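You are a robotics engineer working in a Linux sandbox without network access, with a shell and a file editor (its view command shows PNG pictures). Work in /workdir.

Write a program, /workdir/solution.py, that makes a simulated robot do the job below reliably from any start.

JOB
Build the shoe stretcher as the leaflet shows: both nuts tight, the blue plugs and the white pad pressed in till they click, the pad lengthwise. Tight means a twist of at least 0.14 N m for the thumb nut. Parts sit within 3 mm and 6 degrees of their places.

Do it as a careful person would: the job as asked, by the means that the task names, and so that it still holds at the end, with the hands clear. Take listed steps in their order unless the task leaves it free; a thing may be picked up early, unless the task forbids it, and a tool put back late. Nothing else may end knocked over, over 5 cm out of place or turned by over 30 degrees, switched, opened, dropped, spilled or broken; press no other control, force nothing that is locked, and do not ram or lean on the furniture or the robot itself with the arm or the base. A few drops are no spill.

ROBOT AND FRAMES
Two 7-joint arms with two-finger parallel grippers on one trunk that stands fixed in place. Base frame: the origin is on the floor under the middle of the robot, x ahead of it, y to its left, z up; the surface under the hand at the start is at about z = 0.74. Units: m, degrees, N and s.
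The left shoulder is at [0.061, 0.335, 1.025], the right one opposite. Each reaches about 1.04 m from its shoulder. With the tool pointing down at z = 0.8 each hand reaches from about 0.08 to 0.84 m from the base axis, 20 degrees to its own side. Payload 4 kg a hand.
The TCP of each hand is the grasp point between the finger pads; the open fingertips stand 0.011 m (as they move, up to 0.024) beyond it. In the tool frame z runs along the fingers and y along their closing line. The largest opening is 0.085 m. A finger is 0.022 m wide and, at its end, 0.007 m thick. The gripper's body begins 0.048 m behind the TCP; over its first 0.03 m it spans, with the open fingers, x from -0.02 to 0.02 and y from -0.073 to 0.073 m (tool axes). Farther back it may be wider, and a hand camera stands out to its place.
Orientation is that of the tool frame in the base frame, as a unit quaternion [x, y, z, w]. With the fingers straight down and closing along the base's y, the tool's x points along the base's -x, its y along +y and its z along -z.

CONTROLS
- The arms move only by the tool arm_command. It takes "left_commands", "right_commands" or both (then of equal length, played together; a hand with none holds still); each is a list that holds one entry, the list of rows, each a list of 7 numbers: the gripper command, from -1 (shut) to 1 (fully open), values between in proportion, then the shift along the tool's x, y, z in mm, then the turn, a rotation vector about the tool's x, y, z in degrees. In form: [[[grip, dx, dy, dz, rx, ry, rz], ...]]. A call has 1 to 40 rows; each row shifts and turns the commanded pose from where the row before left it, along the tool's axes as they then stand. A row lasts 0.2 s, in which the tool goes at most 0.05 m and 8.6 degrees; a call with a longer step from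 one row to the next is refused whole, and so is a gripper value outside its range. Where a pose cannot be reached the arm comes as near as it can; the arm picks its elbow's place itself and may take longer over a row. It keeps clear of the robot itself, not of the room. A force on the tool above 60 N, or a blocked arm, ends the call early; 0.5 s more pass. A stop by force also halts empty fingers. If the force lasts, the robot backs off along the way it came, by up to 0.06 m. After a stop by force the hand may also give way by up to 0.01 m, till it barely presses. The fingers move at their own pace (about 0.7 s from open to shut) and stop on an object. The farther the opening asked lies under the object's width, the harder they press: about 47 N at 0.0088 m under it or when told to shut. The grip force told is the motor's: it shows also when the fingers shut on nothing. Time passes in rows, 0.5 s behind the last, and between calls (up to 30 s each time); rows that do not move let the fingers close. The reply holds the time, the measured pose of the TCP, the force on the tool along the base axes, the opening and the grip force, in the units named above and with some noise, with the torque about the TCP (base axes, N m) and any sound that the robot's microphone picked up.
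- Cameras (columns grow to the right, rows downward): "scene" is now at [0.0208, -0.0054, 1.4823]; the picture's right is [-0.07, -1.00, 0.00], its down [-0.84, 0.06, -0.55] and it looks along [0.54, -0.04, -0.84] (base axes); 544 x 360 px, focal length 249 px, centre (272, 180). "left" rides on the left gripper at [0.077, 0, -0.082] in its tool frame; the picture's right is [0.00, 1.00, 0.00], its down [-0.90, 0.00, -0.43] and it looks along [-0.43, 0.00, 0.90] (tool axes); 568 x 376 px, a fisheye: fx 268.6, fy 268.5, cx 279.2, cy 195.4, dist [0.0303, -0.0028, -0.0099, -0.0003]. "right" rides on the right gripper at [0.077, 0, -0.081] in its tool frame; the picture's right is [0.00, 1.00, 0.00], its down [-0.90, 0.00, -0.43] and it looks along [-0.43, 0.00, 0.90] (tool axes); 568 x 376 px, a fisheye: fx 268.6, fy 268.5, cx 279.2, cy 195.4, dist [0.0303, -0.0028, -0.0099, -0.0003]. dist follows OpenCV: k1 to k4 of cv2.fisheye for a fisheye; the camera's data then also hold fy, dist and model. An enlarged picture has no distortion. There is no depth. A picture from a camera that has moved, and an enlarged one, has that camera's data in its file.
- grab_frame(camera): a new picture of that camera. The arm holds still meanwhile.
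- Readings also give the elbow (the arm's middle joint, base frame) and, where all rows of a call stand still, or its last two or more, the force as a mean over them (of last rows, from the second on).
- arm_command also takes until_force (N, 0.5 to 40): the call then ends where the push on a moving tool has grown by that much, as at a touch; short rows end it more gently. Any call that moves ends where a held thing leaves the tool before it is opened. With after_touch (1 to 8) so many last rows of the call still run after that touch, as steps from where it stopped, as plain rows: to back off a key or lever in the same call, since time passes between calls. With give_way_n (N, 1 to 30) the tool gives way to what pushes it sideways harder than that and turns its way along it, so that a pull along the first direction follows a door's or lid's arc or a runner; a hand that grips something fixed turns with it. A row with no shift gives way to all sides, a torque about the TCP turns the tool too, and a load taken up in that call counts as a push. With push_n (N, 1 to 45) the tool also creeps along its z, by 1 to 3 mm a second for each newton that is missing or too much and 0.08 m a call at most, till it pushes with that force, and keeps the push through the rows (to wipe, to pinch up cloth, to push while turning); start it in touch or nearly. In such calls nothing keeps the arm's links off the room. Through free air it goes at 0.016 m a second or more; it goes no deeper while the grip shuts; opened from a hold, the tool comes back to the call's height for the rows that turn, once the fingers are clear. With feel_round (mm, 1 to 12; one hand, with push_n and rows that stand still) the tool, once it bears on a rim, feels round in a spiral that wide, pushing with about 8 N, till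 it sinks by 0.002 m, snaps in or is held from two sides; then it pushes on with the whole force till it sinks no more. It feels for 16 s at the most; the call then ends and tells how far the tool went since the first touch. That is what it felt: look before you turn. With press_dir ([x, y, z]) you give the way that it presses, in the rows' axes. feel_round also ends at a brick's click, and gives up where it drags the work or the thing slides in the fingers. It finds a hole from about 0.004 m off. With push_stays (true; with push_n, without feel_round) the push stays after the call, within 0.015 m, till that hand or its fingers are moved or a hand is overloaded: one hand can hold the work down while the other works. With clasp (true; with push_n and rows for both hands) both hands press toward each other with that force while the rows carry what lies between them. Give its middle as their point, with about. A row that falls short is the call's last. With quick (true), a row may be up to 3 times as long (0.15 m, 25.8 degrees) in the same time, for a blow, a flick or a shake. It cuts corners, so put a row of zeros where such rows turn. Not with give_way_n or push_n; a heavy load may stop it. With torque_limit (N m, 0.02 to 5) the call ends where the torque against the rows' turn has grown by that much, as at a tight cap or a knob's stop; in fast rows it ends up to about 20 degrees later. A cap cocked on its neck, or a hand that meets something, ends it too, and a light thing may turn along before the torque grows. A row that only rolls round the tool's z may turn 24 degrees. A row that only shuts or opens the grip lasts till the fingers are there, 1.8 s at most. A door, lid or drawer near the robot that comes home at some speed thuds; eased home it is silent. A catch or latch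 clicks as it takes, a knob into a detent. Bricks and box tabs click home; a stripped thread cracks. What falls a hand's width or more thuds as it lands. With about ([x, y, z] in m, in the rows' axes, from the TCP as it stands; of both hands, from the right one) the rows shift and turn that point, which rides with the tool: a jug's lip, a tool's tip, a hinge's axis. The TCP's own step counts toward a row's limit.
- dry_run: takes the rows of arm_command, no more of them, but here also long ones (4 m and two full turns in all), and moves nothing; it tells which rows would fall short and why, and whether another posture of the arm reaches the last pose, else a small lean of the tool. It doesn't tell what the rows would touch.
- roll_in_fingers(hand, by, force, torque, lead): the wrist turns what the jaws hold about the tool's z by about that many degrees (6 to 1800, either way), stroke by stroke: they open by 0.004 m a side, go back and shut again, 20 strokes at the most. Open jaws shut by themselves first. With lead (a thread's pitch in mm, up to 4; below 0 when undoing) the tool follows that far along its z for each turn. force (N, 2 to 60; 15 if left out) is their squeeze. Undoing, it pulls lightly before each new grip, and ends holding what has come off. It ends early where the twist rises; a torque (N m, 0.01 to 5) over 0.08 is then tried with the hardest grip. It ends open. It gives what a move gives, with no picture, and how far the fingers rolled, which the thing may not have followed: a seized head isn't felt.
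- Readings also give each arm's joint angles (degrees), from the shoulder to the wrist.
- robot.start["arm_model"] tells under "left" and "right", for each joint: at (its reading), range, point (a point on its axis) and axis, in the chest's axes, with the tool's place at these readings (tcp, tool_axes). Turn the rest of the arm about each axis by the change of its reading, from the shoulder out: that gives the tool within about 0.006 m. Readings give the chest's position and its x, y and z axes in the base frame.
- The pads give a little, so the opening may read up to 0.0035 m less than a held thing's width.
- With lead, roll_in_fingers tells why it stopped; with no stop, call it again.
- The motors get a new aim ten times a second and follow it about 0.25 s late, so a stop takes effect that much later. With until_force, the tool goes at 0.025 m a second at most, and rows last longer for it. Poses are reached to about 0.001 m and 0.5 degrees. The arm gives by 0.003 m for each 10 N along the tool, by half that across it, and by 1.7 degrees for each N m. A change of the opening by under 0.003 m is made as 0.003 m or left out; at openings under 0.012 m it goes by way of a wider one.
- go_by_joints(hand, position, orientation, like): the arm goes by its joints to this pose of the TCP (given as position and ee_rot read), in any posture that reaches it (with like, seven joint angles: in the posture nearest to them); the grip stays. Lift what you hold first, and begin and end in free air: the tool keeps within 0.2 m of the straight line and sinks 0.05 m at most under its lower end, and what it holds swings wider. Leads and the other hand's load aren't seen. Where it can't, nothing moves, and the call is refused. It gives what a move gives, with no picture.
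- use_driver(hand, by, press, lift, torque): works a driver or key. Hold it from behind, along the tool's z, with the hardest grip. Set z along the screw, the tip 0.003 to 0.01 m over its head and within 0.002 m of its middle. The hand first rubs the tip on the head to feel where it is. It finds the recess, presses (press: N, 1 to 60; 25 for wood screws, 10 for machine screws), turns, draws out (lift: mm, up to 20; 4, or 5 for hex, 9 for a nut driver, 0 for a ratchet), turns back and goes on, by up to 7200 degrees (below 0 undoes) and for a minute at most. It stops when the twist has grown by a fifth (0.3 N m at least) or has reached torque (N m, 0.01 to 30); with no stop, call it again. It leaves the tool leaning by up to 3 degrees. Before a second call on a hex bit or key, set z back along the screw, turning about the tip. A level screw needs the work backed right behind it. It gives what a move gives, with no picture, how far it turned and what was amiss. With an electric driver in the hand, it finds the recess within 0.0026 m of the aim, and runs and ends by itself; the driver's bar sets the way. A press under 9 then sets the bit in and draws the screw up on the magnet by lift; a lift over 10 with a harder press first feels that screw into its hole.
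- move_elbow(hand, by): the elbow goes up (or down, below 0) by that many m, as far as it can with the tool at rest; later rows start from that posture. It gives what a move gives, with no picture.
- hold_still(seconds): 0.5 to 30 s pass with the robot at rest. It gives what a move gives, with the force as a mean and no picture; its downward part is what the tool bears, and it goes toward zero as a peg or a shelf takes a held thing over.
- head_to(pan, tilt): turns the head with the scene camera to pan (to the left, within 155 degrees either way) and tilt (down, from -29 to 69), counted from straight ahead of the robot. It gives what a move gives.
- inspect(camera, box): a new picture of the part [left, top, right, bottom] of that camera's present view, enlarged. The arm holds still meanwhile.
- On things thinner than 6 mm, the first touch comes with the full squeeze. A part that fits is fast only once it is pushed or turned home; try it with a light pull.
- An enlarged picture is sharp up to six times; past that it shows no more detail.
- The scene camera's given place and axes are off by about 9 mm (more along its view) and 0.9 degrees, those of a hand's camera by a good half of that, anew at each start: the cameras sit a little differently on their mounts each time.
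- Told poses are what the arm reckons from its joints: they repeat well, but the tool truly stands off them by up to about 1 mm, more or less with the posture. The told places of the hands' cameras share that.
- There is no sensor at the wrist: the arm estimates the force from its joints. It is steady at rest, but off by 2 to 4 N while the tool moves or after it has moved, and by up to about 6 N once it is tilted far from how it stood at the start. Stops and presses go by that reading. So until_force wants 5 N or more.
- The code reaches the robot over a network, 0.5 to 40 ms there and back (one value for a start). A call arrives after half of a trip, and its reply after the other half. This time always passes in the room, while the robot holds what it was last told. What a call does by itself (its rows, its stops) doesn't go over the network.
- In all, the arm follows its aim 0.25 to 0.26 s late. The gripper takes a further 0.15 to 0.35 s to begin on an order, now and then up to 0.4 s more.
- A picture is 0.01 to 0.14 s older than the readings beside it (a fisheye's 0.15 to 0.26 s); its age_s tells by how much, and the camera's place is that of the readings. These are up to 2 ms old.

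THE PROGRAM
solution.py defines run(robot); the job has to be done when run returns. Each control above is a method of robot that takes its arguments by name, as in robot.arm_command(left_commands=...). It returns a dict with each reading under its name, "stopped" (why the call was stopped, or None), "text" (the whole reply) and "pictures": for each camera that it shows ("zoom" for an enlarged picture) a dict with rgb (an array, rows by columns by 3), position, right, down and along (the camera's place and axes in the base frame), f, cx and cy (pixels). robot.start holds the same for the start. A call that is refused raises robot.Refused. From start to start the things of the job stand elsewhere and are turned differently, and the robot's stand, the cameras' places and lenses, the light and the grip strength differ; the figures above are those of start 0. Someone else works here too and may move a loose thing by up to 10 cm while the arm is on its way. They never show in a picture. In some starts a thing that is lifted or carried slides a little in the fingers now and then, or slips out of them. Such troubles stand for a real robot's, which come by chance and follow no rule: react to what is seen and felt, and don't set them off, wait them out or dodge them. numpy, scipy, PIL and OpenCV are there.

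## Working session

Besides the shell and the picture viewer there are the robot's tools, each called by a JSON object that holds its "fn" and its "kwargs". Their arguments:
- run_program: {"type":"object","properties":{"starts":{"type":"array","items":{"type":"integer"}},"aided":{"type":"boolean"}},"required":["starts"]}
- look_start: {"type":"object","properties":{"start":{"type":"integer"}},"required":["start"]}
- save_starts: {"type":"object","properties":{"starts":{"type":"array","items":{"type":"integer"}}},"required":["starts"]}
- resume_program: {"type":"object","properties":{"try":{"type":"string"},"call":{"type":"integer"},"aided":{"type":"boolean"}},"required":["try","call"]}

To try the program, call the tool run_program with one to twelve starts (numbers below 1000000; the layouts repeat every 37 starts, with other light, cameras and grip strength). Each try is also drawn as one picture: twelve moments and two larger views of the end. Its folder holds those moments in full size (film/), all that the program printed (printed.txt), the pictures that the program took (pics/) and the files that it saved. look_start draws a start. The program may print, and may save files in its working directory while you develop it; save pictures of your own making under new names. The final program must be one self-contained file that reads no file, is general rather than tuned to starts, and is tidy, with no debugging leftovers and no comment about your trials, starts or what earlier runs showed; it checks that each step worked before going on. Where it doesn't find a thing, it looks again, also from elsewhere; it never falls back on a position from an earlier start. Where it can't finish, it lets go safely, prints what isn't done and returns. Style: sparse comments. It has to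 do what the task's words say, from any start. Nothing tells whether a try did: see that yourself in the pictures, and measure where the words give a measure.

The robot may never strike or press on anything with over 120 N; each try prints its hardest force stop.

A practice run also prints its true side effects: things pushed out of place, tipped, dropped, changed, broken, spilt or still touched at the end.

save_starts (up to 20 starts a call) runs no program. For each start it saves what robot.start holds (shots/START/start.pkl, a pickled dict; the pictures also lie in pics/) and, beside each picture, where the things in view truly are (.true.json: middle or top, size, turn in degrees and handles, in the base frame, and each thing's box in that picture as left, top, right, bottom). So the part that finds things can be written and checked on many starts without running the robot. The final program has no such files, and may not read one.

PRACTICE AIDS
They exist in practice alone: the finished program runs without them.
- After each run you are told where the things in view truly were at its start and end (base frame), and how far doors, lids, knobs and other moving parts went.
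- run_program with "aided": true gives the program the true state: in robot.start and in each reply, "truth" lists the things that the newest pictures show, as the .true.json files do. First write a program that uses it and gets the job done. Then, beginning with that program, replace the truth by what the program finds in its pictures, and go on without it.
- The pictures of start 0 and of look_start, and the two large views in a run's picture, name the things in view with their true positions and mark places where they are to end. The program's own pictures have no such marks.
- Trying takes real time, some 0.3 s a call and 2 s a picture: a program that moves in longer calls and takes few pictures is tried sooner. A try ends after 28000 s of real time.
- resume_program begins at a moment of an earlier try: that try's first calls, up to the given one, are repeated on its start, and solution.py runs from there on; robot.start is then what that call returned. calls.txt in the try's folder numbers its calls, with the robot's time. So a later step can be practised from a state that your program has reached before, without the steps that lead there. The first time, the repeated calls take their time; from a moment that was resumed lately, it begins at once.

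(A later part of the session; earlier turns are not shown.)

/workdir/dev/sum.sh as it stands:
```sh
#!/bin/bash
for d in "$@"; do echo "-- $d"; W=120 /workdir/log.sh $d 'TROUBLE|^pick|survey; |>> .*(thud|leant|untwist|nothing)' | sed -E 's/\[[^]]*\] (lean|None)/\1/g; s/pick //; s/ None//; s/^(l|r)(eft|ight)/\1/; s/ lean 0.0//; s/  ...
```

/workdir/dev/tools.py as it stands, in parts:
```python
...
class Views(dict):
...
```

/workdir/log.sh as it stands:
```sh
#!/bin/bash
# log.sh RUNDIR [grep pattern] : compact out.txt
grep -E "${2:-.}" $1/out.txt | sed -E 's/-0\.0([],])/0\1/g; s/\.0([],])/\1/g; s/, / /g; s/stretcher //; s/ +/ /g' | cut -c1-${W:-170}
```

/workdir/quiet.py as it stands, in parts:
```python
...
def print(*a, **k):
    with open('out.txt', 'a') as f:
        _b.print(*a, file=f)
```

{"fn": "run_program", "kwargs": {"starts": [2,7,13,11,3,5,6,17]}}

```text
start 2: the program ran to its end; ended at 1673 s after 588 calls; force stops 0; side effects: none; picture: runs/042_start2/film.png
truly, at the start (base frame, m): stretcher bar middle [0.46, 0.119, 0.771], turned -39.0 degrees; stretcher spindle middle [0.666, 0.05, 0.76], turned -90.0 degrees; left toe half middle [0.796, -0.205, 0.757], turned -94.0 degrees; right toe half middle [0.653, -0.268, 0.757], turned -90.0 degrees; heel block middle [0.827, 0.31, 0.763], turned -41.0 degrees; link plate middle [0.648, 0.287, 0.742], turned -25.0 degrees; spacer ring middle [0.724, 0.119, 0.744], turned 170.0 degrees; spacer ring middle [0.519, 0.374, 0.744], turned 177.0 degrees; thumb nut middle [0.722, 0.075, 0.746], turned -50.0 degrees; thumb nut middle [0.819, 0.211, 0.746], turned -39.0 degrees; pressure plug middle [0.59, -0.519, 0.748], turned 123.0 degrees; pressure plug middle [0.378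, -0.189, 0.748], turned 102.0 degrees; pressure plug middle [0.42, -0.332, 0.748], turned 86.0 degrees; instep pad middle [0.574, -0.287, 0.752], turned -140.0 degrees
truly, at the end (base frame, m): stretcher bar middle [0.456, 0.129, 0.771], turned -89.0 degrees; stretcher spindle middle [0.456, 0.144, 0.755], turned -89.0 degrees; left toe half middle [0.487, -0.001, 0.761], turned -88.0 degrees; right toe half middle [0.431, -0.002, 0.761], turned -89.0 degrees; heel block middle [0.455, 0.208, 0.767], turned -89.0 degrees; link plate middle [0.458, 0.064, 0.788], turned 91.0 degrees; spacer ring middle [0.434, 0.064, 0.782], turned -88.0 degrees; spacer ring middle [0.481, 0.065, 0.782], turned 24.0 degrees; thumb nut middle [0.481, 0.065, 0.797], turned 174.0 degrees; thumb nut middle [0.433, 0.064, 0.797], turned -136.0 degrees; pressure plug middle [0.489, -0.001, 0.78], turned 99.0 degrees; pressure plug middle [0.482, -0.039, 0.78], turned 46.0 degrees; pressure plug middle [0.438, -0.044, 0.78], turned 83.0 degrees; instep pad middle [0.431, 0.0, 0.781], turned -89.0 degrees
The shoe stretcher is built.

start 7: the program ran to its end; ended at 1422 s after 486 calls; force stops 0; side effects: none; picture: runs/042_start7/film.png
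truly, at the start (base frame, m): stretcher bar middle [0.454, 0.02, 0.771], turned 124.0 degrees; stretcher spindle middle [0.616, 0.0, 0.76], turned -90.0 degrees; left toe half middle [0.729, -0.331, 0.757], turned -72.0 degrees; right toe half middle [0.611, -0.296, 0.757], turned -98.0 degrees; heel block middle [0.524, 0.275, 0.763], turned -11.0 degrees; link plate middle [0.773, 0.237, 0.742], turned -21.0 degrees; spacer ring middle [0.851, 0.256, 0.744], turned 57.0 degrees; spacer ring middle [0.773, 0.34, 0.744], turned 102.0 degrees; thumb nut middle [0.654, 0.438, 0.746], turned -31.0 degrees; thumb nut middle [0.687, 0.007, 0.746], turned 33.0 degrees; pressure plug middle [0.459, -0.333, 0.748], turned -166.0 degrees; pressure plug middle [0.398, -0.277, 0.748], turned -59.0 degrees; pressure plug middle [0.432, -0.504, 0.748], turned -111.0 degrees; instep pad middle [0.719, -0.107, 0.752], turned -166.0 degrees
truly, at the end (base frame, m): stretcher bar middle [0.4, 0.007, 0.771], turned 87.0 degrees; stretcher spindle middle [0.399, -0.007, 0.755], turned 87.0 degrees; left toe half middle [0.378, 0.139, 0.761], turned 89.0 degrees; right toe half middle [0.434, 0.136, 0.761], turned 87.0 degrees; heel block middle [0.397, -0.071, 0.767], turned 89.0 degrees; link plate middle [0.404, 0.071, 0.788], turned -93.0 degrees; spacer ring middle [0.427, 0.07, 0.782], turned 109.0 degrees; spacer ring middle [0.38, 0.072, 0.782], turned 169.0 degrees; thumb nut middle [0.379, 0.073, 0.797], turned -10.0 degrees; thumb nut middle [0.427, 0.07, 0.797], turned -52.0 degrees; pressure plug middle [0.384, 0.177, 0.78], turned 51.0 degrees; pressure plug middle [0.43, 0.179, 0.78], turned -56.0 degrees; pressure plug middle [0.375, 0.139, 0.78], turned -98.0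 degrees; instep pad middle [0.434, 0.134, 0.781], turned -93.0 degrees
The shoe stretcher is built.

start 13: the program ran to its end; ended at 1489 s after 491 calls; force stops 0; side effects: none; picture: runs/042_start13/film.png
truly, at the start (base frame, m): stretcher bar middle [0.516, 0.035, 0.771], turned 88.0 degrees; stretcher spindle middle [0.616, 0.151, 0.76], turned -90.0 degrees; left toe half middle [0.659, -0.178, 0.757], turned -102.0 degrees; right toe half middle [0.527, -0.209, 0.757], turned -126.0 degrees; heel block middle [0.813, 0.324, 0.763], turned -65.0 degrees; link plate middle [0.627, 0.444, 0.742], turned 28.0 degrees; spacer ring middle [0.748, 0.326, 0.744], turned -150.0 degrees; spacer ring middle [0.657, 0.652, 0.744], turned 169.0 degrees; thumb nut middle [0.707, 0.17, 0.746], turned -104.0 degrees; thumb nut middle [0.348, 0.217, 0.746], turned 43.0 degrees; pressure plug middle [0.733, -0.283, 0.748], turned 28.0 degrees; pressure plug middle [0.308, -0.051, 0.748], turned -100.0 degrees; pressure plug middle [0.534, -0.378, 0.748], turned -167.0 degrees; instep pad middle [0.791, -0.243, 0.752], turned -145.0 degrees; leaflet middle [0.88, 0.02, 0.873], turned -100.0 degrees
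truly, at the end (base frame, m): stretcher bar middle [0.428, -0.025, 0.771], turned 72.0 degrees; stretcher spindle middle [0.424, -0.038, 0.755], turned 72.0 degrees; left toe half middle [0.443, 0.108, 0.761], turned 72.0 degrees; right toe half middle [0.496, 0.091, 0.761], turned 71.0 degrees; heel block middle [0.405, -0.099, 0.767], turned 74.0 degrees; link plate middle [0.449, 0.037, 0.788], turned 71.0 degrees; spacer ring middle [0.472, 0.03, 0.782], turned 138.0 degrees; spacer ring middle [0.426, 0.044, 0.782], turned 72.0 degrees; thumb nut middle [0.471, 0.029, 0.797], turned 151.0 degrees; thumb nut middle [0.426, 0.044, 0.797], turned 70.0 degrees; pressure plug middle [0.504, 0.133, 0.78], turned -91.0 degrees; pressure plug middle [0.441, 0.109, 0.78], turned -124.0 degrees; pressure plug middle [0.46, 0.143, 0.78], turned 109.0 degrees; instep pad middle [0.495, 0.089, 0.781], turned -109.0 degrees
The shoe stretcher is built.

start 11: the program ran to its end; ended at 1443 s after 499 calls; force stops 0; side effects: none; picture: runs/042_start11/film.png
truly, at the start (base frame, m): stretcher bar middle [0.336, -0.1, 0.771], turned 85.0 degrees; stretcher spindle middle [0.616, 0.1, 0.76], turned -90.0 degrees; left toe half middle [0.707, -0.181, 0.757], turned -75.0 degrees; right toe half middle [0.518, -0.129, 0.757], turned -70.0 degrees; heel block middle [0.581, 0.391, 0.763], turned 176.0 degrees; link plate middle [0.764, 0.335, 0.742], turned -32.0 degrees; spacer ring middle [0.762, 0.273, 0.744], turned 178.0 degrees; spacer ring middle [0.53, 0.084, 0.744], turned -1.0 degrees; thumb nut middle [0.666, 0.423, 0.746], turned -169.0 degrees; thumb nut middle [0.384, 0.263, 0.746], turned -61.0 degrees; pressure plug middle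 [0.611, -0.212, 0.748], turned -111.0 degrees; pressure plug middle [0.565, -0.431, 0.748], turned -111.0 degrees; pressure plug middle [0.486, -0.289, 0.748], turned 147.0 degrees; instep pad middle [0.698, -0.431, 0.752], turned -12.0 degrees
truly, at the end (base frame, m): stretcher bar middle [0.372, -0.102, 0.771], turned 85.0 degrees; stretcher spindle middle [0.371, -0.116, 0.755], turned 85.0 degrees; left toe half middle [0.354, 0.032, 0.761], turned 86.0 degrees; right toe half middle [0.411, 0.027, 0.761], turned 85.0 degrees; heel block middle [0.365, -0.179, 0.767], turned 87.0 degrees; link plate middle [0.377, -0.037, 0.788], turned -95.0 degrees; spacer ring middle [0.401, -0.039, 0.782], turned -141.0 degrees; spacer ring middle [0.353, -0.035, 0.782], turned 63.0 degrees; thumb nut middle [0.353, -0.035, 0.797], turned 168.0 degrees; thumb nut middle [0.401, -0.039, 0.797], turned 79.0 degrees; pressure plug middle [0.351, 0.032, 0.78], turned -108.0 degrees; pressure plug middle [0.408, 0.069, 0.78], turned -64.0 degrees; pressure plug middle [0.362, 0.069, 0.781], turned -115.0 degrees; instep pad middle [0.41, 0.025, 0.781], turned 85.0 degrees
The shoe stretcher is built.

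start 3: the program ran to its end; ended at 592 s after 273 calls; force stops 0; side effects: none; picture: runs/042_start3/film.png
truly, at the start (base frame, m): stretcher bar middle [0.4, -0.025, 0.771], turned -66.0 degrees; stretcher spindle middle [0.616, 0.051, 0.76], turned -90.0 degrees; left toe half middle [0.612, -0.243, 0.757], turned -77.0 degrees; right toe half middle [0.53, -0.232, 0.757], turned -92.0 degrees; heel block middle [0.543, 0.404, 0.763], turned 25.0 degrees; link plate middle [0.628, 0.331, 0.742], turned -1.0 degrees; spacer ring middle [0.54, 0.158, 0.744], turned 122.0 degrees; spacer ring middle [0.551, 0.259, 0.744], turned 33.0 degrees; thumb nut middle [0.755, 0.39, 0.746], turned -64.0 degrees; thumb nut middle [0.716, 0.113, 0.746], turned 28.0 degrees; pressure plug middle [0.473, -0.235, 0.748], turned 97.0 degrees; pressure plug middle [0.777, -0.229, 0.748], turned -120.0 degrees; instep pad middle [0.621, -0.535, 0.752], turned 105.0 degrees
truly, at the end (base frame, m): stretcher bar middle [0.375, 0.025, 0.771], turned -90.0 degrees; stretcher spindle middle [0.376, 0.04, 0.755], turned -90.0 degrees; left toe half middle [0.404, -0.106, 0.761], turned -89.0 degrees; right toe half middle [0.348, -0.106, 0.761], turned -91.0 degrees; heel block middle [0.375, 0.103, 0.767], turned -90.0 degrees; link plate middle [0.628, 0.331, 0.742], turned -1.0 degrees; spacer ring middle [0.352, -0.04, 0.782], turned 18.0 degrees; spacer ring middle [0.4, -0.04, 0.782], turned -70.0 degrees; thumb nut middle [0.716, 0.113, 0.746], turned 28.0 degrees; pressure plug middle [0.756, -0.133, 0.748], turned -20.0 degrees; pressure plug middle [0.473, -0.235, 0.748], turned 97.0 degrees; pressure plug middle [0.777, -0.229, 0.748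], turned -120.0 degrees; instep pad middle [0.621, -0.535, 0.752], turned 105.0 degrees
Gave up: the link plate lies otherwise than thought. Not fitted: link plate, thumb nut, thumb nut, pressure plug, pressure plug, pressure plug, instep pad.

start 5: the program ran to its end; ended at 1814 s after 640 calls; force stops 0; side effects: none; picture: runs/042_start5/film.png
truly, at the start (base frame, m): stretcher bar middle [0.452, -0.031, 0.771], turned -125.0 degrees; stretcher spindle middle [0.666, 0.0, 0.76], turned -90.0 degrees; left toe half middle [0.73, -0.326, 0.757], turned -90.0 degrees; right toe half middle [0.627, -0.294, 0.757], turned -60.0 degrees; heel block middle [0.519, 0.394, 0.763], turned 120.0 degrees; link plate middle [0.725, 0.252, 0.752], turned -31.0 degrees; spacer ring middle [0.779, 0.192, 0.744], turned -25.0 degrees; spacer ring middle [0.597, 0.458, 0.744], turned 131.0 degrees; thumb nut middle [0.737, 0.358, 0.746], turned 80.0 degrees; thumb nut middle [0.912, 0.199, 0.746], turned 180.0 degrees; pressure plug middle [0.529, -0.472, 0.748], turned -98.0 degrees; pressure plug middle [0.345, -0.323, 0.748], turned 119.0 degrees; pressure plug middle [0.625, -0.037, 0.748], turned 63.0 degrees; instep pad middle [0.835, -0.427, 0.752], turned -85.0 degrees
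truly, at the end (base frame, m): stretcher bar middle [0.445, 0.049, 0.771], turned -96.0 degrees; stretcher spindle middle [0.447, 0.063, 0.755], turned -96.0 degrees; left toe half middle [0.461, -0.084, 0.761], turned -94.0 degrees; right toe half middle [0.405, -0.078, 0.761], turned -96.0 degrees; heel block middle [0.454, 0.128, 0.767], turned -96.0 degrees; link plate middle [0.439, -0.015, 0.788], turned 84.0 degrees; spacer ring middle [0.415, -0.013, 0.782], turned -148.0 degrees; spacer ring middle [0.462, -0.018, 0.782], turned -29.0 degrees; thumb nut middle [0.462, -0.018, 0.797], turned -43.0 degrees; thumb nut middle [0.414, -0.013, 0.797], turned 20.0 degrees; pressure plug middle [0.463, -0.084, 0.78], turned 3.0 degrees; pressure plug middle [0.452, -0.121, 0.781], turned 26.0 degrees; pressure plug middle [0.407, -0.12, 0.781], turned -178.0 degrees; instep pad middle [0.405, -0.076, 0.781], turned 84.0 degrees
The shoe stretcher is built.

start 6: the program did not end by itself; ended at 1378 s after 461 calls; force stops 0; side effects: none; picture: runs/042_start6/film.png
truly, at the start (base frame, m): stretcher bar middle [0.498, -0.04, 0.771], turned -131.0 degrees; stretcher spindle middle [0.666, 0.051, 0.76], turned -90.0 degrees; left toe half middle [0.77, -0.227, 0.757], turned -55.0 degrees; right toe half middle [0.66, -0.289, 0.757], turned -83.0 degrees; heel block middle [0.739, 0.106, 0.763], turned 145.0 degrees; link plate middle [0.628, 0.302, 0.742], turned -13.0 degrees; spacer ring middle [0.553, 0.166, 0.744], turned 117.0 degrees; spacer ring middle [0.589, 0.398, 0.744], turned 97.0 degrees; thumb nut middle [0.612, 0.156, 0.746], turned 2.0 degrees; thumb nut middle [0.728, 0.23, 0.746], turned 66.0 degrees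; pressure plug middle [0.703, -0.503, 0.748], turned -119.0 degrees; pressure plug middle [0.46, -0.199, 0.748], turned -50.0 degrees; pressure plug middle [0.569, -0.267, 0.748], turned -179.0 degrees; instep pad middle [0.582, -0.243, 0.752], turned 12.0 degrees
truly, at the end (base frame, m): stretcher bar middle [0.462, 0.101, 0.771], turned -92.0 degrees; stretcher spindle middle [0.463, 0.115, 0.755], turned -92.0 degrees; left toe half middle [0.487, -0.031, 0.761], turned -90.0 degrees; right toe half middle [0.431, -0.03, 0.761], turned -91.0 degrees; heel block middle [0.465, 0.178, 0.767], turned -91.0 degrees; link plate middle [0.461, 0.035, 0.788], turned -92.0 degrees; spacer ring middle [0.436, 0.036, 0.782], turned -26.0 degrees; spacer ring middle [0.484, 0.034, 0.782], turned -54.0 degrees; thumb nut middle [0.484, 0.035, 0.797], turned -142.0 degrees; thumb nut middle [0.436, 0.036, 0.797], turned -142.0 degrees; pressure plug middle [0.703, -0.503, 0.748], turned -119.0 degrees; pressure plug middle [0.46, -0.199, 0.748], turned -50.0 degrees; pressure plug middle [0.569, -0.267, 0.748], turned -179.0 degrees; instep pad middle [0.582, -0.243, 0.752], turned 12.0 degrees

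start 17: the program ran to its end; ended at 1615 s after 566 calls; force stops 0; side effects: none; picture: runs/042_start17/film.png
truly, at the start (base frame, m): stretcher bar middle [0.382, 0.074, 0.771], turned -59.0 degrees; stretcher spindle middle [0.616, 0.1, 0.76], turned -90.0 degrees; left toe half middle [0.705, -0.235, 0.757], turned -93.0 degrees; right toe half middle [0.616, -0.255, 0.757], turned -85.0 degrees; heel block middle [0.688, 0.554, 0.763], turned 132.0 degrees; link plate middle [0.766, 0.343, 0.742], turned -24.0 degrees; spacer ring middle [0.353, 0.439, 0.744], turned -75.0 degrees; spacer ring middle [0.699, 0.457, 0.744], turned -37.0 degrees; thumb nut middle [0.46, 0.279, 0.746], turned 31.0 degrees; thumb nut middle [0.571, 0.353, 0.746], turned -58.0 degrees; pressure plug middle [0.583, -0.432, 0.748], turned -141.0 degrees; pressure plug middle [0.359, -0.131, 0.748], turned 144.0 degrees; pressure plug middle [0.699, -0.04, 0.748], turned -162.0 degrees; instep pad middle [0.492, -0.242, 0.752], turned 81.0 degrees
truly, at the end (base frame, m): stretcher bar middle [0.398, 0.15, 0.771], turned -82.0 degrees; stretcher spindle middle [0.395, 0.164, 0.755], turned -82.0 degrees; left toe half middle [0.444, 0.024, 0.761], turned -81.0 degrees; right toe half middle [0.388, 0.016, 0.761], turned -83.0 degrees; heel block middle [0.386, 0.227, 0.767], turned -81.0 degrees; link plate middle [0.408, 0.085, 0.788], turned 99.0 degrees; spacer ring middle [0.383, 0.081, 0.782], turned 120.0 degrees; spacer ring middle [0.431, 0.089, 0.782], turned -149.0 degrees; thumb nut middle [0.431, 0.089, 0.797], turned -109.0 degrees; thumb nut middle [0.383, 0.082, 0.797], turned 159.0 degrees; pressure plug middle [0.447, 0.024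, 0.78], turned 61.0 degrees; pressure plug middle [0.445, -0.014, 0.78], turned 67.0 degrees; pressure plug middle [0.4, -0.025, 0.78], turned 51.0 degrees; instep pad middle [0.389, 0.018, 0.781], turned 97.0 degrees
The shoe stretcher is built.
```

```bash
cd /workdir; C=2500 dev/sum.sh runs/042_start*; cat runs/042_start6/printed.txt | tail -30; tail -5 runs/042_start6/calls.txt; ls runs/042_start6 | head -30
```

```text
-- runs/042_start11
survey; missing [] [False False];l bar carry;l spindle fit;!! 1 heel is not where it was 72;l heel fit;r left toe fit;r right toe fit;l spacer fit;l spacer lean 10.0 carry;l spacer fit;!! 1 spacer slipped out of fingers 222;l spacer fit;l plate lean 10.0 carry;l plate fit;l nut fit;r nut fit;r plug pass;!! 1 plug slipped out of fingers 359;r plug pass;r plug pass;r plug pass;r pad pass;

-- runs/042_start13
survey; missing [] [False False];l bar carry;l spindle fit;l heel lean 20.0 carry;l heel fit;r left toe fit;r right toe fit;l spacer fit;l spacer fit;l plate fit;r nut fit;l nut fit;!! 1 plug is not where it was 340;l plug pass;r plug pass;r plug pass;r pad lean 10.0 carry;r pad pass;

-- runs/042_start17
survey; missing ['pad'] [False False]; >> untwist left True;r bar carry;l spindle fit;l heel fit;r left toe fit;!! 1 bar is not where it was 116;l left toe fit;r right toe fit;l spacer fit;l spacer fit;l plate lean 10.0 carry;l plate fit;l nut fit;l nut fit;r plug pass;!! 1 plug lies otherwise than thought 405;l plug pass;r plug pass;!! 1 pad was not found 489;!! 2 pad was not found 510;r pad pass;

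-- runs/042_start2
survey; missing [] [False False];r bar carry;l spindle fit;l heel lean 20.0 carry;l heel fit;!! 1 heel slipped out of fingers 82;l heel fit;r left toe lean 11.0 carry;!! 1 left toe slipped out of fingers 121;r left toe lean 10.0 carry;r left toe fit;r right toe fit;!! 1 right toe slipped out of fingers 176;r right toe fit;l spacer fit;!! 1 spacer slipped out of fingers 220;l spacer fit;l spacer fit;l plate fit;l nut lean 10.0 carry;l nut fit;l nut lean 20.0 carry;!! 1 nut slipped out of fingers 374;!! 2 nut lies otherwise than thought 382;l nut pass 5; >> left arm_command heard: thud [561. 158. 888.] 1006.3;!! 3 nut slipped out of fingers 391;l nut pass;l nut fit;r plug pass;l plug pass;r plug pass;r pad pass;

-- runs/042_start3
survey; missing [] [False False];r bar carry;l spindle fit;l heel fit;r left toe fit;r right toe fit;l spacer fit;l spacer fit;!! 1 plate lies otherwise than thought 191;!! 2 plate lies otherwise than thought 195;l plate lean 1.0 fit;!! 3 fingers missed plate 202;!! 4 plate lies otherwise than thought 210;l plate lean 1.0 fit;!! 5 fingers missed plate 217;!! 6 plate lies otherwise than thought 225;!! 7 plate lies otherwise than thought 229;l plate lean 1.0 fit;!! 8 fingers missed plate 236;!! 9 plate lies otherwise than thought 244;l plate fit;!! 10 fingers missed plate 251;l plate lean 6.0 fit;!! 11 fingers missed plate 262;!! 12 plate lies otherwise than thought 270;

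-- runs/042_start5
survey; missing [] [False False];l bar carry;l spindle fit;l heel fit;r left toe fit;r right toe fit;l spacer fit;l spacer lean 10.0 carry;l spacer fit;l plate carry;!! 1 plate slipped out of fingers 271;l plate fit;l nut fit;!! 1 nut slipped out of fingers 312;l nut fit;l nut lean 30.0 carry 9; >> untwist left False;l nut fit;!! 1 nut slipped out of fingers 368;l nut fit;!! 2 fingers did not get astride 399;r plug pass;!! 1 plug slipped out of fingers 427;r plug pass 9;!! 2 plug slipped out of fingers 451;!! 3 plug lies otherwise than thought 460;r plug pass;r plug pass;!! 1 plug slipped out of fingers 512;l plug pass;l plug carry;l plug pass;r pad lean 20.0 carry;r pad pass;

-- runs/042_start6
survey; missing [] [False False];l bar carry;l spindle fit;l heel lean 10.0 carry;l heel fit;r left toe carry;r left toe fit;r right toe fit;l spacer fit;l spacer fit;l plate fit;!! 1 plate slipped out of fingers 247;!! 2 plate is not in its place 255;!! 3 no grasp reaches plate 261;!! 4 plate is not where it was 268;!! 5 no grasp reaches plate 274;!! 6 no grasp reaches plate 278;!! 7 no grasp reaches plate 282;!! 8 plate is hemmed in 289;r plate lean 10.0 carry;!! 9 plate lies otherwise than thought 309;l plate fit;l nut fit;l nut fit;

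-- runs/042_start7
survey; missing [] [False False];l bar carry;l spindle fit;l heel fit;r left toe fit;r right toe fit;l spacer lean 10.0 carry;l spacer fit;l spacer lean 20.0 carry;l spacer fit;l plate lean 10.0 carry;l plate fit;l nut fit;l nut fit;r plug pass;r plug pass;!! 1 plug slipped out of fingers 344;r plug pass 9;r plug pass;!! 1 fingers missed plug 387; >> untwist left True;!! 2 left arm fell short 397; >> untwist left True;r plug pass;r pad pass;

457 1241.0 s roll_in_fingers
458 1242.0 s arm_command
459 1302.9 s roll_in_fingers
460 1304.0 s arm_command
461 1378.0 s roll_in_fingers
calls.txt
ck_0.pkl
ck_1.pkl
ck_2.pkl
ck_3.pkl
ck_4.pkl
ck_5.pkl
ck_6.pkl
ck_7.pkl
ck_8.pkl
ck_survey.pkl
ck_t247.pkl
ck_t255.pkl
ck_t261.pkl
ck_t268.pkl
ck_t274.pkl
ck_t278.pkl
ck_t282.pkl
ck_t289.pkl
ck_t309.pkl
film
film.png
out.txt
pics
printed.txt
solution.py
views.pkl
```

```bash
cd /workdir && W=200 ./log.sh runs/042_start6 | tail -20; W=200 ./log.sh runs/042_start3 | tail -40
```

```text
steady [0.2 0.5 7.4] [-0.2 0.2 0. ] [-0.6 -0.9 4. ] STOP
tight True ['fingers rolled: 41.0' 'strokes: 2']
tight True ['fingers rolled: 1.0' 'strokes: 2']
== checkpoint 8 call 433 1629s
 travel right [0.4 0 -0.6 0 0 -0.1] [-27. 29. -20. 89. 11. 64. 4.] [-26. 28. -19. 89. 10. 64. 5.]
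 travel left [0.9 0.2 0.4 0 0.2 -0.2] [ 4. 64. -13. 44. 12. 74. 49.] [ 5. 63. -11. 45. 10. 73. 49.]
 as thought 1.0
confirm thumb nut 90 [0.9 -3.1 0 0 0 0] 1.0
pick left thumb nut [727.64 228.09 746.01] lean 0.0 fit 14 [0.1 0 -0.7 -0.1 -0.4 -0.1] None
 grasp 21.8 21.5 43.4
 travel left [-0.5 0 0 0 -0.2 -0.3] [ 56. 36. 26. 96. -20. 52. -112.] [ 28. 36. -17. 95. 12. 51. -141.]
hold thumb nut 91 kept [-1.8 0.1 -0.2 0 0 0.1] 0.95 slid [-1.9 0.1 -0.1 0 -0.3 0] 0.94
work 92 [2.1 3 0 0 0 -2.7] 0.89
aimed (0 0) [-0.95 -0.65]
 sinks 8.0 [-1.3 0.4 -1.9]
aimed (1.3 0) [-0.95 -0.65]
 sinks 2.8 [-1.2 1.5 5.8]
roll 3.7 None ['fingers rolled: 540.0' 'strokes: 4']
roll -0.2 None ['fingers rolled: 870.0' 'strokes: 6']
roll 1.3 the twist at the wrist rose to the torque asked for ['fingers rolled: 733.0' 'strokes: 7']
confirm thumb nut 58 [0.2 0.5 0 0 0 0] 1.0
 as thought 1.0
confirm thumb nut 59 [0.7 0.3 0 0 0 0] 1.0
searched; missing []
 travel left [0.2 -0.4 -0.8 0 0 -0.2] [ 21. 53. 40. 78. -36. 62. -63.] [ -7. 49. -13. 77. 12. 55. -98.]
 as thought 0.69
confirm link plate 60 [-0.2 4 8 0.4 -10 179.7] 0.78
!! TROUBLE 9 the link plate lies otherwise than thought 244
searched; missing []
 travel left [0 -0.9 0.8 0.2 -0.3 0] [-2. 48. -3. 77. 2. 56. 90.] [ -8. 48. -13. 76. 12. 57. 83.]
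 as thought 0.76
confirm link plate 61 [1.9 -6.4 0 0 0 0.5] 0.76
pick left link plate [631.09 328.87 750.55] lean 0.0 fit 14 [0.3 0 -0.1 -0.4 0.2 0] None
 grasp 0.0 22 27.3
!! TROUBLE 10 the fingers missed the link plate 251
 travel left [-1.3 -0.1 0.2 0.1 -0.2 0] [ 28. 27. 37. 86. -6. 48. -24.] [ -9. 26. -20. 85. 30. 53. -52.]
 travel left [0.5 0.1 0.3 0 0.2 0.1] [ 53. 20. 44. 98. 4. 48. -44.] [ -0. 18. -27. 97. 35. 56. -72.]
 as thought 1.0
confirm thumb nut 62 [0 -0.3 0 0 0 0] 1.0
 as thought 1.0
confirm thumb nut 62 [-0.3 -0.1 0 0 0 0] 1.0
searched; missing []
 travel left [0.4 -0.3 0.4 0.2 -0.2 0.2] [-1. 48. -2. 77. 2. 55. 90.] [ -7. 49. -13. 77. 12. 55. 82.]
 as thought 0.74
confirm link plate 64 [1.8 -3.5 7.6 -6.1 1.3 0.6] 0.8
pick left link plate [631.02 327.43 750.13] lean 6.0 fit 14 [0.2 0 -0.1 0.3 0.1 0.2] None
 grasp 0.0 22 27.7
!! TROUBLE 11 the fingers missed the link plate 262
 travel left [0.4 0.8 -0.6 -0.2 0.3 0.1] [-19. 17. 2. 96. -25. 52. 64.] [-40. 19. -27. 97. -13. 49. 52.]
 travel left [-0.7 0 1 -0.3 -0.2 0.1] [ -2. 23. 1. 88. -19. 49. 43.] [-17. 24. -21. 88. -5. 47. 31.]
 as thought 1.0
confirm thumb nut 65 [0.4 -0.2 0 0 0 0] 1.0
 as thought 1.0
confirm thumb nut 65 [0.2 0.2 0 0 0 0] 1.0
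searched; missing []
 travel left [0.4 1.5 0 0.4 -0.1 -0.3] [ 18. 51. 34. 78. -30. 60. -68.] [ -7. 49. -13. 77. 12. 56. -98.]
 as thought 0.69
confirm link plate 67 [-1.4 4.3 8.3 -0.2 -10.3 179.1] 0.78
!! TROUBLE 12 the link plate lies otherwise than thought 270
 travel left [0.4 -0.1 -0.7 -0.2 0.2 0] [-3. 28. 17. 90. -8. 64. 21.] [-26. 28. -19. 89. 10. 64. 5.]
```

```bash
cd /workdir; ls -la runs/042_start6/{out.txt,calls.txt,printed.txt,views.pkl,ck_8.pkl} runs/042_start{5,17,3}/out.txt; cat runs/042_start6/printed.txt; free -m; grep -n "plate" runs/042_start3/out.txt | head -20; cat dev/show.py; cat dev/tools.py
```

```text
-rw-r--r-- 1 agent agent 24125 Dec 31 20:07 runs/042_start17/out.txt
-rw-r--r-- 1 agent agent 13424 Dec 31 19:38 runs/042_start3/out.txt
-rw-r--r-- 1 agent agent 30282 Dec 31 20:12 runs/042_start5/out.txt
-rw-r--r-- 1 agent agent 10606 Jan  1  1970 runs/042_start6/calls.txt
-rw-r--r-- 1 agent agent  6988 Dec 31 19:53 runs/042_start6/ck_8.pkl
-rw-r--r-- 1 agent agent 20606 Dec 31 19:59 runs/042_start6/out.txt
-rw-r--r-- 1 agent agent     0 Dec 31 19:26 runs/042_start6/printed.txt
-rw-r--r-- 1 agent agent 83208 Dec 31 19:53 runs/042_start6/views.pkl
               total        used        free      shared  buff/cache   available
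Mem:            3984         261        3809          13          74        3722
Swap:              0           0           0
123:confirm link plate 46 [-0.9, 3.8, 7.8, 0.7, -9.9, 179.5] 0.8
124:!! TROUBLE 1 the link plate lies otherwise than thought 191
128:confirm link plate 47 [1.8, -7.2, 1.1, -13.5, 0.6, 0.9] 0.8
129:!! TROUBLE 2 the link plate lies otherwise than thought 195
133:confirm link plate 48 [0.2, -0.6, 0.0, 0.0, -0.0, -0.2] 0.97
134:pick left link plate [631.25 326.91 751.34] lean 1.0 fit 14 [-0.1, -0.3, 0.3, 0.1, -0.1, -0.0] None
136:!! TROUBLE 3 the fingers missed the link plate 202
146:confirm link plate 51 [0.7, -3.6, 7.9, -1.1, -10.3, -179.3] 0.8
147:!! TROUBLE 4 the link plate lies otherwise than thought 210
151:confirm link plate 52 [0.1, -0.3, 0.0, 0.0, -0.0, 0.1] 1.0
152:pick left link plate [631.18 327.25 750.48] lean 1.0 fit 14 [-0.9, -0.5, 0.4, -0.1, 0.1, -0.2] None
154:!! TROUBLE 5 the fingers missed the link plate 217
164:confirm link plate 55 [0.2, 3.5, 7.0, 0.2, 8.8, -179.7] 0.8
165:!! TROUBLE 6 the link plate lies otherwise than thought 225
169:confirm link plate 56 [1.6, -6.7, 1.0, -1.6, -1.3, -179.5] 0.78
170:!! TROUBLE 7 the link plate lies otherwise than thought 229
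174:confirm link plate 57 [-1.9, 5.6, 0.0, 0.0, -0.0, 0.1] 0.81
175:pick left link plate [629.09 333.07 750.63] lean 1.0 fit 14 [-0.9, 0.3, 0.6, 0.3, -0.0, -0.1] None
177:!! TROUBLE 8 the fingers missed the link plate 236
187:confirm link plate 60 [-0.2, 4.0, 8.0, 0.4, -10.0, 179.7] 0.78
exec(open('/workdir/dev/tools.py').read())
size=int(os.environ.get('S',400)); ims=[]
for a in sys.argv[1:]:
    if a.isdigit(): ims.append(overlay(V[int(a)],[],size=size))
    else: V=Views(a)
sheet(ims,W=1650)
import glob,pickle,os,sys
for _f in sorted(glob.glob('/workdir/src/*.py')): exec(compile(open(_f).read(),_f,'exec'))
np.set_printoptions(precision=2,suppress=True,linewidth=200)
class Views(dict):
    def __init__(s,d):
        s.files=sorted(glob.glob(d+'/pics/*zoom.png'),key=lambda f:int(os.path.basename(f).split('_')[0])); s.meta={}
        with open(d+'/views.pkl','rb') as f:
            while True:
                try: m=pickle.load(f)
                except EOFError: break
                s.meta[m['n']]=m
        s.files=s.files[-len(s.meta):]
    def __missing__(s,n):
        m=s.meta[n]; v=View(dict(m,rgb=cv2.imread(s.files[n-1])[...,::-1].copy()),m['camera'],m['tool'],m['width']); v.m=m; v.n=n
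        return v
def rect(v,T,ax,lim,at,k=6,g=10):
    (a0,a1),(b0,b1)=lim
    A,B=np.meshgrid(np.arange(a0,a1,1/k),np.arange(b1,b0,-1/k))
    P=np.zeros(A.shape+(3,)); i,j='xyz'.index(ax[0]),'xyz'.index(ax[1]); P[...,i]=A;P[...,j]=B;P[...,3-i-j]=at
    u=v.project(apply(T,P)).astype(np.float32); im=cv2.remap(v.rgb,u,None,cv2.INTER_CUBIC); o=im.copy()
    for a in range(int(np.ceil(a0/g))*g,int(a1),g): cv2.line(o,(int(round((a-a0)*k)),0),(int(round((a-a0)*k)),9999),(0,255,0),1)
    for b in range(int(np.ceil(b0/g))*g,int(b1),g): cv2.line(o,(0,int(round((b1-b)*k))),(9999,int(round((b1-b)*k))),(0,255,0),1)
    im=cv2.addWeighted(im,0.7,o,0.3,0)
    for a in range(int(np.ceil(a0/g))*g,int(a1),g): cv2.putText(im,str(a),(int((a-a0)*k)+1,10),0,0.35,(255,255,0))
    for b in range(int(np.ceil(b0/g))*g,int(b1),g): cv2.putText(im,str(b),(0,int((b1-b)*k)-1),0,0.35,(255,255,0))
    cv2.putText(im,f'{v.n} {ax} {at}',(25,im.shape[0]-5),0,0.45,(255,255,255))
    return im
def sheet(ims,out='/workdir/v/a.png',W=1700):
    x=y=h=0;pos=[]
    for i in ims:
        if x+i.shape[1]>W and x: x=0;y+=h;h=0
        pos.append((x,y)); x+=i.shape[1]+3; h=max(h,i.shape[0]+3)
    M=np.zeros((y+h,max(p[0]+i.shape[1] for p,i in zip(pos,ims)),3),np.uint8)
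    for (x,y),i in zip(pos,ims): M[y:y+i.shape[0],x:x+i.shape[1]]=i
    cv2.imwrite(out,M[...,::-1])
def at(x,y,yaw,z=TABLE): return shift(x,y,z)@turn(Z,yaw)
def overlay(v,items,crop=None,size=420,screens=()):
    im=v.rgb
    if crop is None: x0=y0=0; k=size/568
    else:
        u=v.project(apply(items[0][1],items[0][0].corners)); c=(u.min(0)+u.max(0))/2; h=min(np.ptp(u,axis=0).max()/2*crop,284); c=np.clip(c,h,568-h); x0,y0=c-h; k=size/2/h
    im=cv2.warpAffine(im,np.array([[k,0,-x0*k],[0,k,-y0*k]]),(size,size),flags=cv2.INTER_CUBIC)
    for sh,T in items:
        for tone,e in outline_of(sh,screens)(v,T):
            for u in v.project(apply(T,e[:,0])): cv2.circle(im,tuple(((u-[x0,y0])*k*16).round().astype(int)),10,(0,255,0) if tone!='dark' else (255,0,255),-1,cv2.LINE_AA,4)
    cv2.putText(im,str(getattr(v,'n','')),(3,14),0,0.5,(255,255,0))
    return im
def delta(A,B,p=None):
    p=A[:3,3] if p is None else p
    D=B@inv(A); return np.concatenate([apply(D,p)-p,rotvec(D)]).round(2)
def dbg(*a): pass
def load_world(f):
    st=pickle.load(open(f,'rb')); w=World(); SH={s.name:s for s in (*KIT,*FIXTURES)}
    for nm,p,s in st['things']:
        t=Thing(SH[nm],p); t.seat=s if s is None else next((q.seat for q in STEPS if np.allclose(q.seat,s)),s); w.things.append(t)
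    w.table=ConvexHull(st['table']); return w
```

View /workdir/runs/042_start6/film.png

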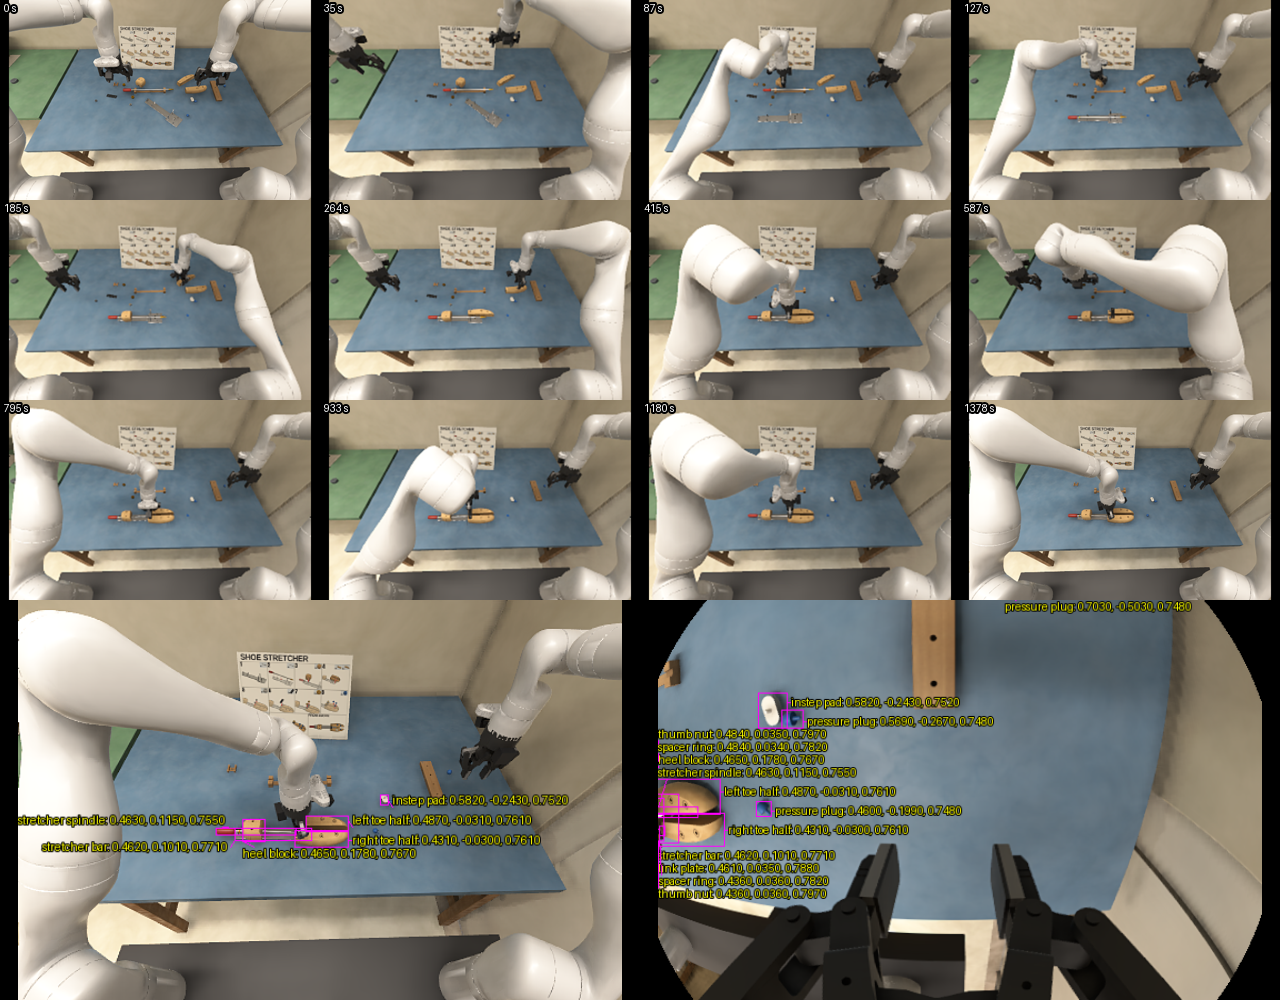

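View /workdir/v/a.png

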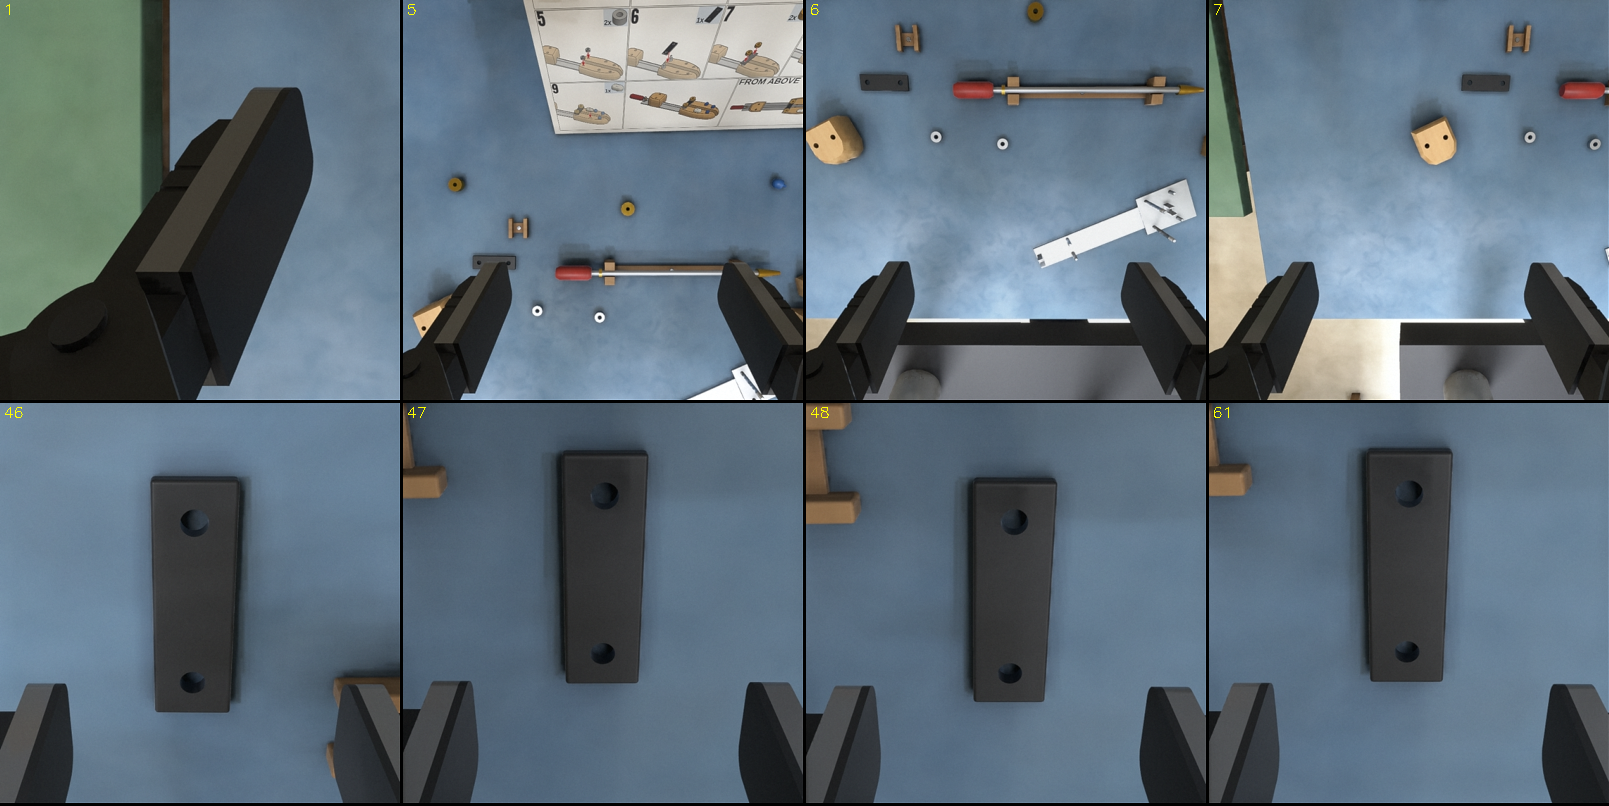

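```bash
cd /workdir; cat dev/t_world.py dev/t_find.py; /usr/bin/time -v python3 dev/mock.py 0 2>&1 | grep -E "Maximum res|calls"; /usr/bin/time -v python3 dev/t_world.py runs/042_start3 2>&1 | grep -v "^\s" | tail; cat > /tmp/p.py <<'E'
exec(open('/workdir/dev/tools.py').read())
V=Views('runs/042_start3'); v=V[46]
print(v.rgb[300,205:225].T); print(v.rgb[300,322:350].T)
E
python3 /tmp/p.py
```

```text
exec(open('/workdir/dev/tools.py').read())
import time,re
sys.path.insert(0,'/workdir'); from tr import things
_ex=World.explain
log=[]
def ex(self,shape,*a):
    r=_ex(self,shape,*a); log.append((shape.name.split()[-2 if 'toe' in shape.name else -1][:5],round(float(r[1]),2))); return r
World.explain=ex
for d in sys.argv[1:]:
    s=int(re.search(r'start(\d+)',d)[1]); V=Views(d); views=[V[n] for n in V.meta if V.meta[n]['radius']==292][:8]
    t=time.time(); W=World(); W.find_table(views); W.find_leaflet(views); t1=time.time(); log.clear(); W.discover(views,False); W.discover(views,True)
    out=[]
    for o in things(s%37):
        m=[x for x in W.things if x.shape.name.split()[-1]==o['name'].split()[-1] and x.shape.name.split()[0] in o['name']]
        if m:
            x=min(m,key=lambda x:np.linalg.norm(x.centre-np.array(o['centre'])*1000)); e=x.centre-np.array(o['centre'])*1000
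            if np.linalg.norm(e)>4: out.append((o['name'],e.round().tolist()))
    lf=W.all(LEAFLET)
    print(s,f'{t1-t:.0f}+{time.time()-t1:.0f}s',W.table.min_bound.round(),W.table.max_bound.round(),lf and lf[0].centre.round(),'MISSING',[m.name for m in W.missing()],out,'low',[l for l in log if 0.45<l[1]<0.75 and l[0]!="cradl"],len(log),flush=True)
"""t_find.py RUN CK SHAPE x,y wide1,wide2 close : forget the thing nearest x,y, discover it again and confirm it"""
exec(open('/workdir/dev/tools.py').read())
import time
ims=[]
def dbg(*a): print('  ',*a)
_ex=World.explain
def ex(self,shape,rest,view,*a):
    r=_ex(self,shape,rest,view,*a)
    if r[1]>.2: print('   explain',[k for k,q in enumerate(shape.rests) if q is rest],view.n,apply(r[0],shape.centre).round(),r[0][2,:3].round(2),round(r[1],2),round(r[2],2))
    return r
if os.environ.get('V'): World.explain=ex
A=sys.argv[1:]
for run,ck,name,xy,wide,close in zip(*[A[k::6] for k in range(6)]):
    run='runs/'+run; V=Views(run); w=load_world(f'{run}/ck_{ck}.pkl'); sh=globals()[name]; t0=time.time()
    old=min(w.loose(sh),key=lambda t:np.linalg.norm(t.centre[:2]-eval(xy))); w.things.remove(old); n=len(w.things)
    views=[V[int(k)] for k in wide.split(',')]; w.discover(views,True)
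    for t in w.things[n:]:
        print(run,t.shape.name,t.centre.round(),t.pose[2,:3].round(2),f'{time.time()-t0:.0f}s'); ims.append(overlay(views[0],[(t.shape,t.pose)],1.5,330))
        if close!='-':
            v=V[int(close)]; t0=time.time(); print('  ->',w.confirm(t,[v],True),t.centre.round(),t.pose[2,:3].round(2),f'{time.time()-t0:.0f}s'); ims.append(overlay(v,[(t.shape,t.pose)],1.3,330))
if ims: sheet(ims)
bash: line 437: /usr/bin/time: No such file or directory
[[ 98  97  97  95  95  96  94  92  91  90  90  93  76  62  67  69  65  59  57  55]
 [122 120 119 118 117 118 116 113 111 109 108 106  83  64  69  71  65  59  57  55]
 [143 142 142 140 139 140 138 134 132 129 125 120  91  70  73  73  66  60  58  56]]
[[49 50 51 50 50 48 44 39 38 45 35 24 24 23 26 29 35 44 49 50 54 57 57 60 62 66 68 69]
 [49 50 51 50 49 49 45 39 40 46 38 28 29 28 32 36 44 55 59 61 65 68 69 72 76 80 84 86]
 [49 50 50 50 50 48 44 39 39 47 39 29 29 30 34 40 49 61 67 68 71 75 77 81 86 91 95 98]]
```

```bash
cd /workdir && W=170 ./log.sh runs/042_start6 'plate|TROUBLE|push|^work|aimed|sinks|height' | sed -n '/pick left link plate/,/== checkpoint 7/p' | head -50
```

```text
pick left link plate [627.53 300.62 742.39] lean 0.0 fit 14 [0.8 0 -0.8 -0.2 0 0.3] None
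hold link plate 51 kept [-2.1 0 0.5 0 0 0.2] 1.0 slid [-2.4 0 0.9 0 -0.2 0.1] 0.98
work 52 [0 -2.8 0 0 0 -0.2] 0.92
aimed (0 0) [0. 0.]
 sinks 7.9 [-1.2 1.1 1.5]
aimed (1.3 0) [0. 0.]
 sinks 7.8 [-0.3 0.3 0.9]
aimed (-1.3 0) [0. 0.]
 sinks 7.6 [ 0.7 -0.1 0.1]
hold link plate 53 kept [-0.1 0 0.1 0 0 0] 1.0 slid [-0.5 -0.1 0.8 0.1 -0.6 -0.1] 1.0
work 54 [0.4 0.1 0 0 0 0] 0.92
aimed (2.6 0) [0. 0.]
!! TROUBLE 1 the link plate slipped out of the fingers 247
work 57 [-0.1 -1.2 0 0 0 -0.2] 0.89
height 57 [0.2 1.3 0.3 -0.1 0 0] 0.35 8.3 0.28
!! TROUBLE 2 the link plate is not in its place 255
!! TROUBLE 3 no grasp reaches the link plate 261
confirm link plate 62 [-1.8 5.1 0 0 0 -5.5] 0.09
!! TROUBLE 4 the link plate is not where it was 268
!! TROUBLE 5 no grasp reaches the link plate 274
!! TROUBLE 6 no grasp reaches the link plate 278
!! TROUBLE 7 no grasp reaches the link plate 282
confirm link plate 71 [1.9 1.5 0 0 0 -0.2] 0.63
!! TROUBLE 8 the link plate is hemmed in 289
confirm link plate 74 [-1.6 2.7 0 0 0 0.1] 0.68
pick right link plate [460.68 20. 782. ] lean 10.0 carry 14 [-0.1 -0.7 0.1 -0.1 0.1 0.1] None
hold link plate 75 kept [1.8 0.4 0.3 0 0 0.1] 0.66 slid [-6.9 -0.5 7.5 0 28.9 0.1] 0.95
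confirm link plate 76 [3.3 2.3 -11.9 -10.1 18.6 -3.5] 0.99
!! TROUBLE 9 the link plate lies otherwise than thought 309
confirm link plate 77 [0.7 -2.5 0.1 0 0 0] 1.0
pick left link plate [568.78 57.87 742.41] lean 0.0 fit 14 [0.4 -0.2 0.2 0 -0.3 -0.1] None
hold link plate 78 kept [-2.2 0 0.6 0 0.1 0.1] 1.0 slid [-2.3 0 0.8 0.1 0.1 0.1] 1.0
work 79 [-2.7 1.5 0 0 0 0.1] 0.87
aimed (-2.6 0) [0. 0.]
 sinks -0.2 [ 0.4 -0.6 0.6]
work 80 [1.6 0.6 0 0 0 0.3] 0.83
height 80 [0.5 0.1 -0.1 0 0.3 -0.1] 1.0 3.4 0.85
pressed link plate -0.7 False [-2.1 -0.3 5.1]
work 83 [2.6 -0.2 0 0 0 0.2] 0.79
aimed (0 0) [-1.3 0. ]
 sinks 5.8 [ 0.2 -0.7 0.2]
aimed (1.3 0) [-1.3 0. ]
 sinks 6.0 [ 0.4 -0.7 0.7]
aimed (-1.3 0) [-1.3 0. ]
 sinks 5.8 [-0.6 -0.7 -1. ]
work 85 [0.4 0.1 0 0 0 0.5] 0.82
aimed (2.6 0) [-1.3 0. ]
 sinks 6.4 [-0.2 -0.3 -0.2]
aimed (-2.6 0) [-1.3 0. ]
 sinks 6.3 [ 0.2 -0.1 -0.1]
```

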